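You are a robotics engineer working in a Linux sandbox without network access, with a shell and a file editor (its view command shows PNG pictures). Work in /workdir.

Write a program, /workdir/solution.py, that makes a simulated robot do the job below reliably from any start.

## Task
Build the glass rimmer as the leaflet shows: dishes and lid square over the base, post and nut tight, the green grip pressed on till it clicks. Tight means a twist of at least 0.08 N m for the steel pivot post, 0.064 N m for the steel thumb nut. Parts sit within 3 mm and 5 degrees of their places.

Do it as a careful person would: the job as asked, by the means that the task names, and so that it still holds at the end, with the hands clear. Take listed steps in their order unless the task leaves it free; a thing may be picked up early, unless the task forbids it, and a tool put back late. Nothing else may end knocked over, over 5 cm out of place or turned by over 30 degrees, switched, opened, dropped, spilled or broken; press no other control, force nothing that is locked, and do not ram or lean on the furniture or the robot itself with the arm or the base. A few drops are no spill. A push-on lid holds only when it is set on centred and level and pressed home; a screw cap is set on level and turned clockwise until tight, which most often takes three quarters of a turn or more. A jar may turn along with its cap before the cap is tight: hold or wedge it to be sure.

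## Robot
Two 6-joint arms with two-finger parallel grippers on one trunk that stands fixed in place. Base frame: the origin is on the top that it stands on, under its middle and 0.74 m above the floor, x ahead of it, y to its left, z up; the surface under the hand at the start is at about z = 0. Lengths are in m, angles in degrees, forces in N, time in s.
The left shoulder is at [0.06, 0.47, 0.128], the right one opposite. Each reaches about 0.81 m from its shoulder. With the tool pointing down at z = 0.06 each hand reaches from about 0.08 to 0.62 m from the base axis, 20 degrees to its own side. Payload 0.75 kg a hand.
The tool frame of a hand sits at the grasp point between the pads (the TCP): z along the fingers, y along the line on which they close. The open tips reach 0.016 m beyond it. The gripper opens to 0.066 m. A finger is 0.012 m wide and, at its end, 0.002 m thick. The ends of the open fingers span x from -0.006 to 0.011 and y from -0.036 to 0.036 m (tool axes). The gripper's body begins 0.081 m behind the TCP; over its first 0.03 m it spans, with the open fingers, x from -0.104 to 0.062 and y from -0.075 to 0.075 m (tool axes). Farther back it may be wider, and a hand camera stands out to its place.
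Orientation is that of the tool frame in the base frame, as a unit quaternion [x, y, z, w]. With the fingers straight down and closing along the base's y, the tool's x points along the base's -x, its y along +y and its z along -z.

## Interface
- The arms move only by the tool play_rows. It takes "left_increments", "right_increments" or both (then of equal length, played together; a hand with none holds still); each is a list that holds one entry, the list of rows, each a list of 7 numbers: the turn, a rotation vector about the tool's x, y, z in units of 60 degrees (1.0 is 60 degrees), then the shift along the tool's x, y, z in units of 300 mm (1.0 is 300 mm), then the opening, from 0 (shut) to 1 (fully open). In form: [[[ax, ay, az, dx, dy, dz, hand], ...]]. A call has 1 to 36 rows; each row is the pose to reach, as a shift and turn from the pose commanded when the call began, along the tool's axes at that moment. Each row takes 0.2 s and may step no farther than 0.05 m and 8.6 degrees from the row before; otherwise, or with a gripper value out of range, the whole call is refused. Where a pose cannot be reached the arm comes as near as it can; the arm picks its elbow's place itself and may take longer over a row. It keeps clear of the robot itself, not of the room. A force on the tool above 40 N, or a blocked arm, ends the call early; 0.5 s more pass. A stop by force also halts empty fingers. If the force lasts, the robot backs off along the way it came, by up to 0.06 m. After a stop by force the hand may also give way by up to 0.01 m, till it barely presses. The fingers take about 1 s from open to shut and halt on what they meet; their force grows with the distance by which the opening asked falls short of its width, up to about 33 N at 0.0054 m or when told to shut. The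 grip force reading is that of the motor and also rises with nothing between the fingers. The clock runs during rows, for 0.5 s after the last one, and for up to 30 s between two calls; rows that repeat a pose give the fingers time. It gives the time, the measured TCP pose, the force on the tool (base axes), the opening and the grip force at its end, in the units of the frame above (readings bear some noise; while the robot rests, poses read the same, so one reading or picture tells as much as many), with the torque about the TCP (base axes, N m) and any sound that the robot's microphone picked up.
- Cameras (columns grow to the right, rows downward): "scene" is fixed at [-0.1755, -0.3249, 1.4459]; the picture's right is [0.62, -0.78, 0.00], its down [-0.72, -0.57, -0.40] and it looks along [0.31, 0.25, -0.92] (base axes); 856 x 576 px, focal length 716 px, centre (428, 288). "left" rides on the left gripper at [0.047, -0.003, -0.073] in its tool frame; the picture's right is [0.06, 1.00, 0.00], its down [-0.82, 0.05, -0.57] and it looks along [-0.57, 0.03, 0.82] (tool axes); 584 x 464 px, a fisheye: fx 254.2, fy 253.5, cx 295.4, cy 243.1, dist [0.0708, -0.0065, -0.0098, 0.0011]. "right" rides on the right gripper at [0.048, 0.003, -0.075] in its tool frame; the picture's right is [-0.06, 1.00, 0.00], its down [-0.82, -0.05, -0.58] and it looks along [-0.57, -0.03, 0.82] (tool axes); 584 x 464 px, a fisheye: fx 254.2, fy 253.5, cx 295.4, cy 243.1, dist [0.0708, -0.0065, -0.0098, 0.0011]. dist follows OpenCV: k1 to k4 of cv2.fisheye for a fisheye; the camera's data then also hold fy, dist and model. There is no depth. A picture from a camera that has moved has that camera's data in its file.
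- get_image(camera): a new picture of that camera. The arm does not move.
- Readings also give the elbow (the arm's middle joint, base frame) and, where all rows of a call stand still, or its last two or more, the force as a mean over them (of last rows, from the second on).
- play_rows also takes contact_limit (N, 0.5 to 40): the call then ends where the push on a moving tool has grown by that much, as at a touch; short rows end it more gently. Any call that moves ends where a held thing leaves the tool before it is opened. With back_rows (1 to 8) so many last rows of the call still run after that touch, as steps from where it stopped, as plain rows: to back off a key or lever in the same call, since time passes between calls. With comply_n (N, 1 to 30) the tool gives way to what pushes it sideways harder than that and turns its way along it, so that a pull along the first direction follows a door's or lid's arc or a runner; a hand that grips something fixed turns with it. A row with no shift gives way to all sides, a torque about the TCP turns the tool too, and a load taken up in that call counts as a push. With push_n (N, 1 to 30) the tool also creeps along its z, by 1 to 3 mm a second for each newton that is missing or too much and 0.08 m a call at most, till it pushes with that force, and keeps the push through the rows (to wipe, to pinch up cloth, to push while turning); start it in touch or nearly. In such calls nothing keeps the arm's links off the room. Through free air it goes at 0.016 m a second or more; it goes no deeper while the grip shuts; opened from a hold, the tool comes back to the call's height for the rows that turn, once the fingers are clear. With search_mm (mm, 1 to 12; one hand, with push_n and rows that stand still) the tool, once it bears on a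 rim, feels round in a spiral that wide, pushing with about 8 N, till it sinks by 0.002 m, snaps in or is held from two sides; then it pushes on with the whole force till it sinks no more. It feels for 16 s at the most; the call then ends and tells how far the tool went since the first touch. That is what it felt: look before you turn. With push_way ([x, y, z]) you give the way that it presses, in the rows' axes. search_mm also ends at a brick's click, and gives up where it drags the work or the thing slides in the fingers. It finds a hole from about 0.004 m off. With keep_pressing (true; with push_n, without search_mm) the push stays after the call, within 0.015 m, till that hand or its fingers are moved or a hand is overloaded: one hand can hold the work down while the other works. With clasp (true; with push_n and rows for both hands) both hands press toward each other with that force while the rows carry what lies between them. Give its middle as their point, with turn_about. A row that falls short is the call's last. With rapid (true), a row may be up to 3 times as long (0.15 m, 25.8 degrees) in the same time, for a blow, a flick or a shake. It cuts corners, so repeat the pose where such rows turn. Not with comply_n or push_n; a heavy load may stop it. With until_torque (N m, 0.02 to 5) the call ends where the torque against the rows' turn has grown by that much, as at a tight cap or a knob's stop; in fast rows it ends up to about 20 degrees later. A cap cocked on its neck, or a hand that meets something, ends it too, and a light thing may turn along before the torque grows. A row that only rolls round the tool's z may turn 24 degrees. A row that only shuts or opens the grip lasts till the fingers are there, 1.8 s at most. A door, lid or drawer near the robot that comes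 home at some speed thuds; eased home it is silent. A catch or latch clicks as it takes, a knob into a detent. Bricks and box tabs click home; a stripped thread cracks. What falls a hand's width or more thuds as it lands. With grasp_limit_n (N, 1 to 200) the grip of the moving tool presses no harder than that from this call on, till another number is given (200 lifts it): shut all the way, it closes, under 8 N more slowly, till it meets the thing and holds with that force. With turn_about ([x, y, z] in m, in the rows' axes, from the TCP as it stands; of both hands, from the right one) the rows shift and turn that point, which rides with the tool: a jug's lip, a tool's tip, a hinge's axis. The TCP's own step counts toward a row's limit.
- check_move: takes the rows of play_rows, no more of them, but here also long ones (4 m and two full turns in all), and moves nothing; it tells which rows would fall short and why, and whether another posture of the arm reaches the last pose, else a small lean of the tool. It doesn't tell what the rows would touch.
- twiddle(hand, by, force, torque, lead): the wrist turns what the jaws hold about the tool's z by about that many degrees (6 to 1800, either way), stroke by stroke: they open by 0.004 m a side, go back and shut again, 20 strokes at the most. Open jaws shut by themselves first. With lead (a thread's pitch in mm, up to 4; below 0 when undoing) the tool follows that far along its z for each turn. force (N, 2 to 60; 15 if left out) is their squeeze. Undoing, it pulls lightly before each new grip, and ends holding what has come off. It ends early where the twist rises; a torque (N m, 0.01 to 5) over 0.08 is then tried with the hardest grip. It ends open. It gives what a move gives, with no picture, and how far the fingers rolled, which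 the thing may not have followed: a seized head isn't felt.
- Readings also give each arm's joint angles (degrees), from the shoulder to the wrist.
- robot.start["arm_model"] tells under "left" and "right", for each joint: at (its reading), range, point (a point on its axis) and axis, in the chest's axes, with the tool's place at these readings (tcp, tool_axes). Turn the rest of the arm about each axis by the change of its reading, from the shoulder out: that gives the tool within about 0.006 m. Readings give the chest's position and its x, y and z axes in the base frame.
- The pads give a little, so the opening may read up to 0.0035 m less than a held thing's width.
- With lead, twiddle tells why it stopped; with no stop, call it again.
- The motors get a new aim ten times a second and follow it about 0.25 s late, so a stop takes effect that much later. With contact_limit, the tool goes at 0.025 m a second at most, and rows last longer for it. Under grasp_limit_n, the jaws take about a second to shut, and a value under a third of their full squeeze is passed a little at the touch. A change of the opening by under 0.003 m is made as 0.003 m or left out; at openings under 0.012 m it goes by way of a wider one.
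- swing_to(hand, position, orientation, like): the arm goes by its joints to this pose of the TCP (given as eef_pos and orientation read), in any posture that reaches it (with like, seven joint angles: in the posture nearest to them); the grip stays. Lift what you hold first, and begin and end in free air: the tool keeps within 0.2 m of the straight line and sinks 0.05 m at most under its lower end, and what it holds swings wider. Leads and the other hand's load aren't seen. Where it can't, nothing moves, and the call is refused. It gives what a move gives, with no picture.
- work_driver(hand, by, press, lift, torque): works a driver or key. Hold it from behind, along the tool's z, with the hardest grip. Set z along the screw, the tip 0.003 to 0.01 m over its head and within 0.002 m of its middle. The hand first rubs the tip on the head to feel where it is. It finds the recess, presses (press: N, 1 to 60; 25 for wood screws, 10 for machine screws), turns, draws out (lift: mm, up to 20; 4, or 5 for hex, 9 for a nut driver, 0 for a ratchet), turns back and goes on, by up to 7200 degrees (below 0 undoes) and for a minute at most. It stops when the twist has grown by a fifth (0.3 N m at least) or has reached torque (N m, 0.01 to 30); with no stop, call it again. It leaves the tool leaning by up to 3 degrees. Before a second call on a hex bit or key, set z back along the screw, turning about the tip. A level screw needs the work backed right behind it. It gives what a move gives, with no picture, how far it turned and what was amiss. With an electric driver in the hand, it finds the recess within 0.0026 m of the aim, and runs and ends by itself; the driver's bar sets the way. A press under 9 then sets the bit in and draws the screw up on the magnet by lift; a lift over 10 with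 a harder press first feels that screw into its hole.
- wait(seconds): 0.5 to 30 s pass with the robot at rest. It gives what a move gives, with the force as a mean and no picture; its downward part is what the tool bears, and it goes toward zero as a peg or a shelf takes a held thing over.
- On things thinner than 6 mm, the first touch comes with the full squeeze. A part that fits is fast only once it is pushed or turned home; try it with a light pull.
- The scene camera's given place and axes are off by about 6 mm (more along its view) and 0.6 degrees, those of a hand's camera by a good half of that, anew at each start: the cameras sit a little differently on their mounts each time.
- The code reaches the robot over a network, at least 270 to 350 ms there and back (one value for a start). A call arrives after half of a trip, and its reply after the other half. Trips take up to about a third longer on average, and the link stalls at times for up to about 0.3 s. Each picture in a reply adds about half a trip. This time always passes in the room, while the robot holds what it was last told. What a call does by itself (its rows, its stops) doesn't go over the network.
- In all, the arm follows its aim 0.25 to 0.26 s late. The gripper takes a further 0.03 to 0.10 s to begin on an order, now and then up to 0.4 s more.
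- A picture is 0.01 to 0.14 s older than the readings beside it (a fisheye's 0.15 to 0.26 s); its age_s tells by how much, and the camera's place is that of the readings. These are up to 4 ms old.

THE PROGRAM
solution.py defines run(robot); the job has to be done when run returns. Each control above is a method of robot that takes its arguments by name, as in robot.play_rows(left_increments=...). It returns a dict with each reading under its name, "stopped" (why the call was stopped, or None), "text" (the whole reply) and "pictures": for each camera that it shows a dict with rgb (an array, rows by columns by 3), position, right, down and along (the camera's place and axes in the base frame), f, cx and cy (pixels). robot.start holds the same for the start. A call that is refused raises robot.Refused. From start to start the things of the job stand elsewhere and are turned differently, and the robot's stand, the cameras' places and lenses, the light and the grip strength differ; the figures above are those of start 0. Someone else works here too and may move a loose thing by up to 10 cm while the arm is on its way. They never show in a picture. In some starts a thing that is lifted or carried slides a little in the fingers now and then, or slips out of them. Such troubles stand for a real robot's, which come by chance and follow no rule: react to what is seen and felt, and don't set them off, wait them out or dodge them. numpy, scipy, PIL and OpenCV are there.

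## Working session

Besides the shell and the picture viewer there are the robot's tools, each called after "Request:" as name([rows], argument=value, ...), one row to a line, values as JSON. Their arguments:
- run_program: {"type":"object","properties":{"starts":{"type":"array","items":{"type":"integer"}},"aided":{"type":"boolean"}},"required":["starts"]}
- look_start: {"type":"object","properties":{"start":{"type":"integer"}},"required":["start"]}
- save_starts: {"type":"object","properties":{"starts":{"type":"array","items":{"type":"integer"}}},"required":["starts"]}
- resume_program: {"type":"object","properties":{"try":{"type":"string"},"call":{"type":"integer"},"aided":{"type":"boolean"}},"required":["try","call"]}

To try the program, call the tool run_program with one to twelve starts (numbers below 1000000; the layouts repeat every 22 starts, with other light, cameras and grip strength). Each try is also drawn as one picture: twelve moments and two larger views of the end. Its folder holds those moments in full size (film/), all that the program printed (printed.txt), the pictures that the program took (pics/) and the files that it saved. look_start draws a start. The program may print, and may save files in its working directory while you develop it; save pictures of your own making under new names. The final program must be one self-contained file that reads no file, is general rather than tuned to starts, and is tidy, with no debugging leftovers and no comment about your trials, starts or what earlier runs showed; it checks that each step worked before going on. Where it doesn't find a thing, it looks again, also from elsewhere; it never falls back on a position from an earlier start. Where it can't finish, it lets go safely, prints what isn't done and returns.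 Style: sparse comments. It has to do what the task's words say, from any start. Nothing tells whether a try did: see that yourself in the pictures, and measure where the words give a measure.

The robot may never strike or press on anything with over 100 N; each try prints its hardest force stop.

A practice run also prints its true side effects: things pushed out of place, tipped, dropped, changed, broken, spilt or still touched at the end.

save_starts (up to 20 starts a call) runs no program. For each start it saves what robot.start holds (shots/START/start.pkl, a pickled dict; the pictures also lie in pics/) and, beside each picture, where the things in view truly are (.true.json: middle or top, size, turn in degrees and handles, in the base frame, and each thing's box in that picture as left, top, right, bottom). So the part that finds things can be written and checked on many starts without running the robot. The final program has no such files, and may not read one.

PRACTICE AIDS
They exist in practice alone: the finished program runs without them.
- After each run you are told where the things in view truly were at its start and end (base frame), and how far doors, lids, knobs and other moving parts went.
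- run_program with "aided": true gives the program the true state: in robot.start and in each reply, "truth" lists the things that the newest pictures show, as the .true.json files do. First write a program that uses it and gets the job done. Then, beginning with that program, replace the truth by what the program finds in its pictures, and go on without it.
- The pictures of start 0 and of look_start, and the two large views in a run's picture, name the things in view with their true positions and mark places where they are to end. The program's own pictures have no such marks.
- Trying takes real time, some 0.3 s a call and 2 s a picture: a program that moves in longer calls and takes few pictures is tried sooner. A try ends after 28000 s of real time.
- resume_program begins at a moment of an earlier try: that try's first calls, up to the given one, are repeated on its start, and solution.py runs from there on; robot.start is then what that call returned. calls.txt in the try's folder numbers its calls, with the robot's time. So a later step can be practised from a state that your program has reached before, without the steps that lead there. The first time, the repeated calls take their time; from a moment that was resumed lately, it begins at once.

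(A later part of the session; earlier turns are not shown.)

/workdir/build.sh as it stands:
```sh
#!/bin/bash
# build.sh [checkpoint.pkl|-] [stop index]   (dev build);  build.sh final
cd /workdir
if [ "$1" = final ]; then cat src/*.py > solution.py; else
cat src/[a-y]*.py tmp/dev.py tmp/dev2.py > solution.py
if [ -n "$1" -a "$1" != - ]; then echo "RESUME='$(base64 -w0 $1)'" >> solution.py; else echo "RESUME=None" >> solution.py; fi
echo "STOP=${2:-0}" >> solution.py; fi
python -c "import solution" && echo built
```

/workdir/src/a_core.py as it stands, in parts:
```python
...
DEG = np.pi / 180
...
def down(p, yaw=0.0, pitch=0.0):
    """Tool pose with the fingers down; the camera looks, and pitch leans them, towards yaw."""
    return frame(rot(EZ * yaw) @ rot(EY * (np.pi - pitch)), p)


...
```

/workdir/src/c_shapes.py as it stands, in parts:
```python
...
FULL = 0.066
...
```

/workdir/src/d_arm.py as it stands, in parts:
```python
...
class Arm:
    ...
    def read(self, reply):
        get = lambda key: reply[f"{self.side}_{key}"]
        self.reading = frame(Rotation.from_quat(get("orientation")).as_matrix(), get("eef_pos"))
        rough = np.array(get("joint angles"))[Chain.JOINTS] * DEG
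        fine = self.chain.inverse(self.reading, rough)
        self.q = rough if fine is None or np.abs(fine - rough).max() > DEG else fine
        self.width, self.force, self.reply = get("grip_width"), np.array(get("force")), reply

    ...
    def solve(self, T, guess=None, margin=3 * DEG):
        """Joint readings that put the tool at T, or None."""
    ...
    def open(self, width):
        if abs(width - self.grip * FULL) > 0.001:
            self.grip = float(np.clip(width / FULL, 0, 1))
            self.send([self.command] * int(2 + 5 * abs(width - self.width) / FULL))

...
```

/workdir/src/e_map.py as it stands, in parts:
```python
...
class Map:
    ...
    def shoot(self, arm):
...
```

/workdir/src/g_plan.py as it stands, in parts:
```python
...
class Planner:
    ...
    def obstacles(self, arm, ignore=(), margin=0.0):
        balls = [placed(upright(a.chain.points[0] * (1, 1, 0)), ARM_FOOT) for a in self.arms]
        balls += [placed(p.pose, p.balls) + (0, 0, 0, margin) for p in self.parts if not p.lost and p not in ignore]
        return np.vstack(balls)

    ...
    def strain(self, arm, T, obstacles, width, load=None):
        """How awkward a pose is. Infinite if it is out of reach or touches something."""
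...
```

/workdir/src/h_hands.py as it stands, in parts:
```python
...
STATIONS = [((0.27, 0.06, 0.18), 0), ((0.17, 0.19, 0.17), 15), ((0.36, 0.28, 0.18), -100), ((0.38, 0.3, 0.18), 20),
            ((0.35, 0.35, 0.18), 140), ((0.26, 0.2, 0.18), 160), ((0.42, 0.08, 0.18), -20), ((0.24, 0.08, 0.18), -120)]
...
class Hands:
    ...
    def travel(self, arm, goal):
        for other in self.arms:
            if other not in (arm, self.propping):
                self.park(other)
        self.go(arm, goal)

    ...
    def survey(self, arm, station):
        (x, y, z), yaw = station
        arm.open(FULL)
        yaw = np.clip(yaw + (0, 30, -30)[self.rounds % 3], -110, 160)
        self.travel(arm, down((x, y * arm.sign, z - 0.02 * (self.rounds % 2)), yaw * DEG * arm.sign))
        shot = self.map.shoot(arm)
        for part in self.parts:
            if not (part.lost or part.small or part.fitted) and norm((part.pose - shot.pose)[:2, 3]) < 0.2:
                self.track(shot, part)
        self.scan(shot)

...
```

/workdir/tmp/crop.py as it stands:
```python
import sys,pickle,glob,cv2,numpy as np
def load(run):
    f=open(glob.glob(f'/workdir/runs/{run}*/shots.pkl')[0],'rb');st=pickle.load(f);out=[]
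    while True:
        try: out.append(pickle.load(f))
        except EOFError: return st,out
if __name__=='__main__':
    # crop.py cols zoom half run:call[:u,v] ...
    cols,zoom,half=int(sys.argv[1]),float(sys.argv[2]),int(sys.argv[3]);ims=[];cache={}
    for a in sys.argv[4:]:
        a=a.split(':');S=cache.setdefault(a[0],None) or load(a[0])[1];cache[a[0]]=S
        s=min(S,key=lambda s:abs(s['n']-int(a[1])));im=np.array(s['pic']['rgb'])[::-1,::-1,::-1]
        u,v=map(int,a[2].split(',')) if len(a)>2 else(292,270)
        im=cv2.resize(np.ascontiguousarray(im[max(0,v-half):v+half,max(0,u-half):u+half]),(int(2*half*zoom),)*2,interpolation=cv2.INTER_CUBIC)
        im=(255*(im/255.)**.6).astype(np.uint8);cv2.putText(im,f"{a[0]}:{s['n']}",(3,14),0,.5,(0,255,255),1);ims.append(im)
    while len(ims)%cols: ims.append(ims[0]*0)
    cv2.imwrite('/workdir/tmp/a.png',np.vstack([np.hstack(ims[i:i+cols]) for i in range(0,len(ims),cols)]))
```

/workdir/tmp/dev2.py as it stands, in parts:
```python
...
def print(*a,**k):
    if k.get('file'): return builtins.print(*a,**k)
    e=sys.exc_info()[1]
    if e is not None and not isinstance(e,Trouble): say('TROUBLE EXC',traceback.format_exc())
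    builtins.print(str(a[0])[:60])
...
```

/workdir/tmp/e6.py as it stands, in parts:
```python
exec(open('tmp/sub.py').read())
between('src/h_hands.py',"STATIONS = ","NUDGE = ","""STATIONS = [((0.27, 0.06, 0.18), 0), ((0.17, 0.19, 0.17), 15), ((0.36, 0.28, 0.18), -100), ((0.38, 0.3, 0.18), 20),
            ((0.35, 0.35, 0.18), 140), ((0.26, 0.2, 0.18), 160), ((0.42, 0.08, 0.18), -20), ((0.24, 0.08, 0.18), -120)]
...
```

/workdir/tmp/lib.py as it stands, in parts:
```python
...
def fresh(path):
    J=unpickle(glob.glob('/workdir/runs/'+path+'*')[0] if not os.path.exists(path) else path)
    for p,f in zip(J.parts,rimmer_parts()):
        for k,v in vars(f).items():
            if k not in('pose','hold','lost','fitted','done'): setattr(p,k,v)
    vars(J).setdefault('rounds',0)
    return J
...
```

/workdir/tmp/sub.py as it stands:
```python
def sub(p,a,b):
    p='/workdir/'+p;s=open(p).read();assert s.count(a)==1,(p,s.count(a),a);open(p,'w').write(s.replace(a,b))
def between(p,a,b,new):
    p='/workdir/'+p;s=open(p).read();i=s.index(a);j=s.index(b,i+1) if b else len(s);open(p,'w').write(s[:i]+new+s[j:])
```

```bash
cd /workdir && cat tmp/dev.py tmp/dev2.py tmp/t9.py tmp/l.sh tmp/m.py tmp/lib.py
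```

```text
# ---- development harness
import pickle, io, base64, time, traceback, zlib
np.set_printoptions(precision=1,suppress=True,linewidth=200)
NAMES={'black rimmer base':'black base','steel pivot post':'steel post','yellow sponge ring':'yellow sponge','white salt dish':'white dish','pink sugar dish':'pink dish','red spice dish':'red dish','black rimmer lid':'black lid','steel thumb nut':'steel nut','green lid grip':'green grip','brass spacer':'brass spacer'}
def tpose(x):
    p=np.array(x['centre'],float)
    if x['size'][0]>.15: p=p-heading(x['yaw']*DEG)*(x['size'][0]/2-.06)
    p[2]-=x['size'][2]/2
    if not x.get('tilt'): p[2]=x['foot_top_z'][0]
    return upright(p,x.get('yaw',0)*DEG)
class Tap:
    def __init__(s,r):
        s.r=r;s.start=r.start;s.Refused=r.Refused;s.n=0;s.f=open('log.txt','w');s.truth=r.start.get('truth');s.clock=0;s.pics=0
        s.shots=open('shots.pkl','wb');s.last={a:b for a,b in r.start.items() if a not in('text','pictures','truth')};pickle.dump(dict(r.start),s.shots)
    def say(s,*a):
        print(f'[{s.n} {s.clock:.0f}s p{s.pics}]',*a,file=s.f,flush=True)
    def __getattr__(s,name):
        def call(**k):
            try: r=getattr(s.r,name)(**k)
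            except s.r.Refused as e:
                s.say('REFUSED',name,e);raise
            s.n+=1;s.clock=r.get('clock',s.clock);s.pics+=name=='get_image'
            if r.get('truth'): s.truth=r['truth']
            if name=='get_image': pickle.dump(dict(n=s.n,side=k['camera'],pic=dict(r['pictures'][k['camera']]),last=s.last,truth=r.get('truth')),s.shots);s.shots.flush()
            elif 'clock' in r: s.last={a:b for a,b in r.items() if a not in('text','pictures','truth')}
            known=('clock','left_','right_','chest','left joints allow','right joints allow')
            extra=[l for l in r.get('text','').split('\n') if l and not l.startswith(known)]
            if name not in('get_image','check_move') and (r.get('stopped') or name!='play_rows' or len(extra)>0): s.say('  >',name,{a:b for a,b in k.items() if 'incr' not in a},' | '.join(extra)[:600])
            return r
        return call
TAP=None
def say(*a): TAP.say(*a)
def show(T): return f'{np.round(T[:3,3]*1e3,1)} yaw {yaw_of(T)/DEG:.1f} z {np.round(T[:2,2]/DEG,1)}'
def showg(g): return f'{np.round(g[:3]*1e3,1)}mm {np.round(g[3:]/DEG,1)}deg'
def true(part):
    L=[x for x in TAP.truth or [] if NAMES.get(x['name'])==part.name]
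    return min(L,key=lambda x:norm(np.array(x['centre'])-part.pose[:3,3])) if L else None
def showt(part):
    x=true(part);return 'unseen' if x is None else f"{np.round(tpose(x)[:3,3]*1e3)} yaw {x.get('yaw')} tilt {x.get('tilt')}"
class _P(pickle.Pickler):
    def persistent_id(s,o):
        if o is TAP: return 'robot'
        if isinstance(o,type) and globals().get(o.__name__) is o and o.__module__==Tap.__module__: return o.__name__
class _U(pickle.Unpickler):
    def persistent_load(s,k): return TAP if k=='robot' else globals()[k]
def checkpoint(job,name):
    b=io.BytesIO();_P(b).dump((TAP.n,job));open(f'ck_{name}_{TAP.n}.pkl','wb').write(zlib.compress(b.getvalue()));say('== checkpoint',name)
def snap(shot,items,name):
    im=(255*(shot.rgb[...,::-1]/255.)**.7).astype(np.uint8);im=cv2.resize(im,None,fx=2,fy=2,interpolation=cv2.INTER_CUBIC)
    for k,(shape,T,bl) in enumerate(items):
        keep,rows,uv,n=visible_edges(shot,shape,T,bl)
        for p in uv[keep]: cv2.circle(im,tuple(np.rint(((p+.5)*2-.5)*8).astype(int).tolist()),7,[(0,255,0),(255,0,255),(255,255,0)][k%3],-1,cv2.LINE_AA,3)
    cv2.imwrite(f'o{TAP.n:04d}_{name}.jpg',im[::-1,::-1],[1,88])
def run(robot):
    global TAP
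    TAP=Tap(robot)
    try:
        job=None
        if RESUME:
            TAP.n,job=_U(io.BytesIO(zlib.decompress(base64.b64decode(RESUME)))).load()
            for p,f in zip(job.parts,rimmer_parts()):
                for k,v in vars(f).items():
                    if k not in('pose','hold','lost','fitted','done'): setattr(p,k,v)
            vars(job).setdefault('rounds',0)
            for a in job.arms: vars(a).setdefault('clicked',False)
        main(TAP,job)
    except Exception as e:
        say(traceback.format_exc());print('EXC',repr(e)[:200])


# ---- logging wrappers
def wrap_method(cls,name,before=None,after=None):
    f=getattr(cls,name)
    def g(s,*a,**k):
        c=before(s,*a,**k) if before else None
        r=f(s,*a,**k)
        if after: after(c,r,s,*a,**k)
        return r
    setattr(cls,name,g)
def rel(part):
    x=true(part)
    if x is None: return 'unseen'
    T=tpose(x)
    if part.small: d=apply(part.pose,[0,0,part.height/2])-x['centre']
    else: d=(part.pose-T)[:3,3]
    return f"err {np.round(d*1e3,1)}"+(f" yaw {wrap(yaw_of(part.pose)-yaw_of(T))/DEG:.1f}" if part.eyed else '')+(f" tilt {tilt_of(part.pose)/DEG:.0f}/{x['tilt']}" if x['tilt']>1 or tilt_of(part.pose)>.03 else '')
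LAST=[]
_search=search
def search(*a,**k):
    f=_search(*a,**k);LAST.append(f);del LAST[:-16];return f
ITEMS=[]
def _flush():
    if ITEMS:
        shot,n=ITEMS[0];m=TAP.n;TAP.n=n;snap(shot,ITEMS[1:],shot.arm.side);TAP.n=m;ITEMS.clear()
def _shot(c,r,s,arm): _flush();ITEMS.append((r,TAP.n))
wrap_method(Map,'shoot',None,_shot)
def _pre(s,shot,part=None,*a,**k): LAST.clear();return (part or shot.arm.held).pose,shot.arm.held and shot.arm.held.hold
def _scores(): return '/'.join(f'{f.score:.2f}' for f in LAST)+f' s{LAST[-1].seen:.2f}'
EACH=[]
def _track(c,r,s,shot,part,alone=False):
    ITEMS.extend((p.shape,p.pose,s.blockers(p)) for p in s.parts if p is part or p.fitted and part is s.base)
    n=1+sum(p.fitted for p in s.parts)*(part is s.base and not alone);n=n if n>1 and r else 0
    top=[p for p in s.parts if p.eyed and p.fitted]
    say('  see',part.name,'/'.join(f'{f.score:.2f}' for f in LAST[:len(LAST)-n]),f's{LAST[0].seen:.2f}',' '.join(f'{f.score*100:.0f}' for f in LAST[len(LAST)-n:]),'' if r else 'MISS','d',np.round(gap(c[0],part.pose)[:3]*1e3,1),rel(part),('skews '+' '.join(f'{s.skew(p)/DEG:.1f}' for p in top)) if top and part is s.base else '')
wrap_method(Hands,'track',_pre,_track)
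def _refit(c,r,s,shot):
    p=shot.arm.held;ITEMS.append((p.shape,p.pose,()));say('  held',p.name,_scores(),'d',showg(gap(c[1],p.hold)),rel(p))
wrap_method(Hands,'refit',_pre,_refit)
def _note(c,r,s,shot,part,fit):
    ITEMS.append((part.shape,part.pose,()));say(' NOTE',part.name,f'{fit.score:.2f}',np.round(part.pose[:3,3]*1e3),rel(part))
wrap_method(Hands,'note',None,_note)
wrap_method(Hands,'take',lambda s,arm,part,way,*a:say('TAKE',arm.side,part.name,'direct' if way.direct else 'STAGE',f'yaw {hand_yaw(way.tool(part.pose))/DEG:.0f} lean {180-tilt_of(way.tool(part.pose))/DEG:.0f}',np.round(arm.solve(way.tool(part.pose))/DEG)),lambda c,r,s,arm,*a:say(' width',arm.width,arm.reply[arm.side+'_finger_force']))
wrap_method(Hands,'inspect',lambda s,p:say('INSPECT',p.name))
wrap_method(Hands,'survey',lambda s,a,st:say('SURVEY',a.side,st))
wrap_method(Hands,'set_down',lambda s,a:say('SET DOWN',a.held.name))
wrap_method(Hands,'let_go',None,lambda c,r,s,a,k:say(' let go'))
wrap_method(Arm,'push',None,lambda c,r,s,goal,*a:say(' push',showg(gap(goal,s.tool())),s.force,s.held and np.round(apply(s.tool()@s.held.hold,PIVOT*s.held.eyed)[2]*1e3,1)))
wrap_method(Arm,'settle',lambda *a,**k:TAP.n,lambda c,r,s,goal,*a,**k:say('  settle',r,TAP.n-c,showg(gap(goal,s.tool()))))
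ROLLS=[]
def _roll(c,r,s,a):
    if a>0: ROLLS.append(f"{'*' if a<.3 else ''}{r*100:.0f}")
    elif ROLLS: say(' rolls',' '.join(ROLLS));ROLLS.clear()
wrap_method(Arm,'roll',None,_roll)
def _fix(s,part,z,*a):
    if ROLLS: say(' rolls',' '.join(ROLLS));ROLLS.clear()
    c=PIVOT*part.eyed;say('FIX',part.name,np.round((apply(part.pose,c)-apply(s.place(part,z),c))*1e3,1),f'skew {s.skew(part)/DEG:.1f}' if part.eyed else '','TRUE',showt(part),'base',showt(s.base))
wrap_method(Job,'fix',_fix)
wrap_method(Job,'mate',lambda s,a,top,*k:say('MATE',a.held.name,top))
wrap_method(Job,'fit',lambda s,p:(checkpoint(s,p.kind),say('FIT',p.name,f'cpu {time.process_time():.0f}')))
def _init(s,*a):
    Exception.__init__(s,*a);say('TROUBLE',*a,[f.name for f in traceback.extract_stack() if f.name not in('g','_init','run','main','<module>')][-7:]);_flush()
Trouble.__init__=_init
wrap_method(Job,'on_rimmer',None,lambda c,r,s,p:r and say('THERE',p.name,show(p.pose),showt(p)))
wrap_method(Job,'prepare',None,lambda c,r,s:say('LOST',[p.name for p in s.parts if p.lost],[np.round(a.errors[:6]/DEG,1) for a in s.arms]))
import sys,builtins
def print(*a,**k):
    if k.get('file'): return builtins.print(*a,**k)
    e=sys.exc_info()[1]
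    if e is not None and not isinstance(e,Trouble): say('TROUBLE EXC',traceback.format_exc())
    builtins.print(str(a[0])[:60])
PF=[]
def _pl(c,r,s,commands,**k):
    if not PF: PF.append(open('poses.txt','w'))
    T=s.tool();print(TAP.n,s.side[0],len(commands),np.round(T[:3,3]*1e3,1),'z',np.round(T[:2,2]/DEG,1),'cmd',np.round(gap(T,s.tool(s.command))[:3]*1e3,1),'dq',np.round((s.q-c)/DEG,2).tolist(),'lead',np.round((s.command-s.q)/DEG,2).tolist(),'F',s.force,'w',s.width,file=PF[0],flush=True)
wrap_method(Arm,'send',lambda s,*a,**k:s.q,_pl)
def main(robot,J):
    J=J or Job(robot)
    try:
        if STOP:
            J.parts[STOP:]=[p for p in J.parts[STOP:]]
            f=Job.fit
            def fit(s,p):
                if s.parts.index(p)>=STOP: checkpoint(s,p.kind);raise KeyboardInterrupt
                f(s,p)
            Job.fit=fit
        J.build();J.attempt(J.recover);say('BUILT',tskews());print('built')
    except KeyboardInterrupt: say('PAUSED')
    finally: _flush()
def tskews():
    t={x['name']:x for x in TAP.truth or []};B=t.get('black rimmer base')
    return B and [round(float(-apply(inv(tpose(B)),tpose(t[k])[:3,3])[1]/.082/DEG),1) for k in ('white salt dish','pink sugar dish','red spice dish','black rimmer lid') if k in t]
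def _quiet(s,*a):
    global say
    old=say;say=lambda *a:a[0]=='FIX' or old(*a);return old
def _skews(c,r,s):
    global say
    say=c;ITEMS[1:]=[(p.shape,p.pose,()) for p in s.parts if p.eyed];say('SKEWS',[round(s.skew(p)/DEG,1) for p in r],'true',np.array(tskews()))
wrap_method(Job,'measure_skews',_quiet,_skews)
wrap_method(Job,'nudge',None,lambda c,r,s,p,b:say('NUDGE',p.name,round(b*1e3,1),round(r*1e3,1)))
exec(open('/workdir/tmp/lib.py').read())
J=fresh('039_start54/ck_grip_197');arm=J.arms[1];p=J.parts[-1]
_,T=J.plan.viewpoint(p);print(show(T),hand_yaw(T)/DEG,np.round(arm.solve(T)/DEG));arm.q=arm.solve(T)
_,U=J.plan.viewpoint(p,hand_yaw(T)+np.pi,[arm]);print(show(U),hand_yaw(U)/DEG,np.round(arm.solve(U)/DEG))
for W in J.plan.route(arm,U): print('  ',show(W),round(hand_yaw(W)/DEG),np.round(arm.solve(W)/DEG))
# leaning holds at the rimmer
for p,z in ((J.parts[4],.135),(J.parts[4],.036),(J.parts[10],.14),(J.parts[11],.14),(J.post,.05)):
  for arm in J.arms:
    worst=[]
    for lean in (-20,-10,0,10,20):
        bad=0
        for dx,dy,a in product((-.02,.015),(-.02,.015),(-25,0,15)):
            J.map.carry(J.base,upright((.282+dx,dy,0),np.pi+a*DEG));J.lid.pose=shifted(J.base.pose,EZ*.092)
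            zz,bite,th=WAISTS[p.kind];p.hold=inv(Grasp(p,EZ*zz,0,bite,th,lean*DEG).local);arm.held=p
            q=arm.solve(J.holding(arm,z));bad+=q is None or q[2]<20*DEG
        worst.append(int(bad))
    print(p.kind,z,arm.side,worst)
arm=J.arms[0];arm.held=None
for r in range(6):
  for (x,y,z),yaw in STATIONS:
    for arm in J.arms:
        q=arm.solve(down((x,y*arm.sign,z-.02*(r%2)),np.clip(yaw+(0,30,-30)[r%3],-110,160)*DEG*arm.sign))
        if q is None or abs(q[5])>165*DEG: print('bad',r,x,y,yaw,arm.side,q)
#!/bin/bash
# l.sh run from to [grep]
awk -v a=$2 -v b=$3 '{n=substr($1,2)+0; if(substr($1,1,1)!="[" || (n>=a&&n<=b)) print}' /workdir/runs/$1*/log.txt | grep -E "${4:-.}" | sed -E 's/ [0-9]+s p[0-9]+\]/]/; s/look (left|right) //; s/(steel|brass|black|yellow|green) //; s/  */ /g; s/\[ /[/g; s/\. /  /g; s/  */ /g; s/(mm|deg|innov|change|tilt) ?//g' | cut -c1-${W:-170}
import sys,cv2,numpy as np,glob
# m.py run cols scale [crop x0,y0,x1,y1] names...
run,cols,sc=sys.argv[1],int(sys.argv[2]),float(sys.argv[3]);a=sys.argv[4:]
crop=None
if a and ',' in a[0]: crop=[int(v) for v in a[0].split(',')];a=a[1:]
d=glob.glob(f'/workdir/runs/{run}*')[0]
fs=sorted(glob.glob(d+'/o*.jpg'))
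if a: fs=[f for n in a for f in fs if int(f.split('/')[-1][1:5])==int(n)]
ims=[]
for f in fs:
    im=cv2.imread(f)
    if crop: im=im[crop[1]:crop[3],crop[0]:crop[2]]
    im=cv2.resize(im,None,fx=sc,fy=sc,interpolation=cv2.INTER_AREA)
    cv2.putText(im,f.split('/')[-1][1:-4],(3,14),0,.5,(0,255,255),1);ims.append(im)
while len(ims)%cols: ims.append(ims[0]*0)
cv2.imwrite('/workdir/tmp/a.png',np.vstack([np.hstack(ims[i:i+cols]) for i in range(0,len(ims),cols)]))
import glob,sys,pickle,json,time,os
sys.path.insert(0,'/workdir/tmp')
from crop import load
for _f in sorted(glob.glob('/workdir/src/[a-y]*.py'))+['/workdir/tmp/dev.py']: exec(compile(open(_f).read(),_f,'exec'))
def unpickle(path):
    return _U(io.BytesIO(zlib.decompress(open(path,'rb').read()))).load()[1]
def frames(run):
    f=open(glob.glob(f'/workdir/runs/{run}*')[0]+'/shots.pkl','rb');st=pickle.load(f);out={}
    while True:
        try: s=pickle.load(f);out[s['n']]=s
        except EOFError: return st,out
def shot_with(J,s):
    arm=[a for a in J.arms if a.side==s['side']][0];arm.read(s['last'])
    shot=Shot(s['pic']);shot.pose=arm.tool()@arm.mount;shot.hidden=gripper_mask(shot,arm.tool(),arm.width);shot.arm=arm
    return shot
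def zoom(shot,items,at,half=60,k=6):
    u,v=np.rint(at).astype(int);im=cv2.copyMakeBorder((255*(shot.rgb[...,::-1]/255.)**.7).astype(np.uint8),half,half,half,half,0)
    im=cv2.resize(im[v:v+2*half,u:u+2*half],None,fx=k,fy=k,interpolation=cv2.INTER_CUBIC)
    for j,(shape,T) in enumerate(items):
        keep,rows,uv,n=visible_edges(shot,shape,T)
        for p in uv[keep]: cv2.circle(im,tuple(np.rint(((p-(u-half,v-half)+.5)*k-.5)*8).astype(int).tolist()),12,[(0,255,0),(255,0,255),(255,255,0)][j%3],-1,cv2.LINE_AA,3)
    return im[::-1,::-1]
def fresh(path):
    J=unpickle(glob.glob('/workdir/runs/'+path+'*')[0] if not os.path.exists(path) else path)
    for p,f in zip(J.parts,rimmer_parts()):
        for k,v in vars(f).items():
            if k not in('pose','hold','lost','fitted','done'): setattr(p,k,v)
    vars(J).setdefault('rounds',0)
    return J
Arm.may_go=lambda s,T:True
```

```bash
cd /workdir && python - <<'E'
exec(open('tmp/sub.py').read())
sub('src/h_hands.py',"""        yaw = np.clip(yaw + (0, 30, -30)[self.rounds % 3], -110, 160)
        self.travel(arm, down((x, y * arm.sign, z - 0.02 * (self.rounds % 2)), yaw * DEG * arm.sign))
""","""        view = lambda turn: down((x, y * arm.sign, z - 0.02 * (self.rounds % 2)), (yaw + turn) * DEG * arm.sign)
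        varied = view((0, 30, -30)[self.rounds % 3])
        self.travel(arm, varied if self.plan.strain(arm, varied, self.plan.obstacles(arm), FULL) < np.inf else view(0))
""")
E
cat > tmp/t10.py <<'E'
exec(open('/workdir/tmp/lib.py').read())
J=fresh('039_start54/ck_grip_197')
for (x,y,z),yaw in STATIONS:
  for arm in J.arms:
    out=[]
    for dz in (0,.02):
      for t in (0,30,-30):
        T=down((x,y*arm.sign,z-dz),(yaw+t)*DEG*arm.sign)
        q=arm.solve(T);out.append((None if q is None else int(q[5]/DEG),round(J.plan.strain(arm,T,J.plan.obstacles(arm),FULL),1)))
    print(x,y,yaw,arm.side,out)
E
python tmp/t10.py
```

```text
0.27 0.06 0 left [(63, 1.4), (93, 1.4), (33, 1.4), (63, 1.4), (93, 1.4), (33, 1.4)]
0.27 0.06 0 right [(63, 1.4), (93, 1.4), (33, 1.4), (63, 1.4), (93, 1.4), (33, 1.4)]
0.17 0.19 15 left [(84, 2.2), (114, 2.2), (54, 2.2), (84, 1.4), (114, 1.5), (54, 1.4)]
0.17 0.19 15 right [(84, 0.9), (114, 0.9), (54, 0.9), (84, 0.9), (114, 0.9), (54, 0.9)]
0.36 0.28 -100 left [(-67, 1.1), (-37, 1.1), (-97, 1.1), (-67, 1.1), (-37, 1.1), (-97, 1.1)]
0.36 0.28 -100 right [(-67, 1.1), (-37, 1.1), (-97, 1.1), (-67, 1.1), (-37, 1.1), (-97, 1.1)]
0.38 0.3 20 left [(48, 1.1), (78, 1.1), (18, 1.1), (48, 1.1), (78, 1.1), (18, 1.1)]
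0.38 0.3 20 right [(48, 1.1), (78, 1.1), (18, 1.1), (48, 1.1), (78, 1.1), (18, 1.1)]
0.35 0.35 140 left [(162, np.float64(2.2)), (-167, inf), (132, np.float64(1.0)), (162, np.float64(2.2)), (-167, inf), (132, np.float64(1.0))]
0.35 0.35 140 right [(163, inf), (-166, inf), (133, np.float64(1.0)), (163, inf), (-166, inf), (133, np.float64(1.0))]
0.26 0.2 160 left [(-146, np.float64(1.3)), (-116, 1.1), (None, inf), (-146, np.float64(1.3)), (-116, 1.0), (None, inf)]
0.26 0.2 160 right [(-145, np.float64(1.3)), (-115, 1.1), (None, inf), (-145, np.float64(1.3)), (-115, 1.0), (None, inf)]
0.42 0.08 -20 left [(27, np.float64(1.7)), (57, np.float64(1.7)), (-2, np.float64(1.7)), (27, 1.6), (57, 1.6), (-2, 1.6)]
0.42 0.08 -20 right [(27, np.float64(1.7)), (57, np.float64(1.7)), (-2, np.float64(1.7)), (27, 1.6), (57, 1.6), (-2, 1.6)]
0.24 0.08 -120 left [(-54, 1.3), (-24, 1.3), (-84, 1.3), (-54, 1.3), (-24, 1.3), (-84, 1.3)]
0.24 0.08 -120 right [(-54, 1.3), (-24, 1.3), (-84, 1.3), (-54, 1.3), (-24, 1.3), (-84, 1.3)]
```

```bash
cd /workdir && python - <<'E'
exec(open('tmp/sub.py').read())
between('src/h_hands.py',"        view = lambda turn:","        shot = self.map.shoot(arm)\n        for part in self.parts:\n            if not (part.lost or part.small","""        views = [down((x, y * arm.sign, z - 0.02 * (self.rounds % 2)), (yaw + turn) * DEG * arm.sign)
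                 for turn in ((0, 30, -30)[self.rounds % 3], 0, -20, 20)]
        self.travel(arm, next(T for T in views if arm.solve(T, margin=8 * DEG) is not None))
""")
E
grep -n "def survey" -A 14 src/h_hands.py; cat tmp/sub.py; python - <<'E'
exec(open('/workdir/tmp/lib.py').read())
J=fresh('039_start54/ck_grip_197')
print(J.arms[0].chain.limits/DEG)
for (x,y,z),yaw in STATIONS:
  for arm in J.arms:
    print([arm.solve(down((x,y*arm.sign,z-dz),(yaw+t)*DEG*arm.sign),margin=8*DEG) is not None for dz in (0,.02) for t in (0,30,-30,-20,20)])
E
./build.sh -
```

```text
153:    def survey(self, arm, station):
154-        (x, y, z), yaw = station
155-        arm.open(FULL)
156-        views = [down((x, y * arm.sign, z - 0.02 * (self.rounds % 2)), (yaw + turn) * DEG * arm.sign)
157-                 for turn in ((0, 30, -30)[self.rounds % 3], 0, -20, 20)]
158-        self.travel(arm, next(T for T in views if arm.solve(T, margin=8 * DEG) is not None))
159-        shot = self.map.shoot(arm)
160-        for part in self.parts:
161-            if not (part.lost or part.small or part.fitted) and norm((part.pose - shot.pose)[:2, 3]) < 0.2:
162-                self.track(shot, part)
163-        self.scan(shot)
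164-
165-    def find(self, part):
166-        """Looks from one station after another, beginning near where the part was last seen."""
167-        last = HOME if part.pose is None else part.pose
def sub(p,a,b):
    p='/workdir/'+p;s=open(p).read();assert s.count(a)==1,(p,s.count(a),a);open(p,'w').write(s.replace(a,b))
def between(p,a,b,new):
    p='/workdir/'+p;s=open(p).read();i=s.index(a);j=s.index(b,i+1) if b else len(s);open(p,'w').write(s[:i]+new+s[j:])
[[-175.  175.]
 [-104.   70.]
 [   2.  178.]
 [-175.  175.]
 [-105.  126.]
 [-175.  175.]]
[True, True, True, True, True, True, True, True, True, True]
[True, True, True, True, True, True, True, True, True, True]
[True, True, True, True, True, True, True, True, True, True]
[True, True, True, True, True, True, True, True, True, True]
[True, True, True, True, True, True, True, True, True, True]
[True, True, True, True, True, True, True, True, True, True]
[True, True, True, True, True, True, True, True, True, True]
[True, True, True, True, True, True, True, True, True, True]
[True, False, True, True, False, True, False, True, True, False]
[True, True, True, True, False, True, True, True, True, False]
[True, True, False, True, True, True, True, False, True, True]
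[True, True, False, True, True, True, True, False, True, True]
[True, True, True, True, True, True, True, True, True, True]
[True, True, True, True, True, True, True, True, True, True]
[True, True, True, True, True, True, True, True, True, True]
[True, True, True, True, True, True, True, True, True, True]
built
```

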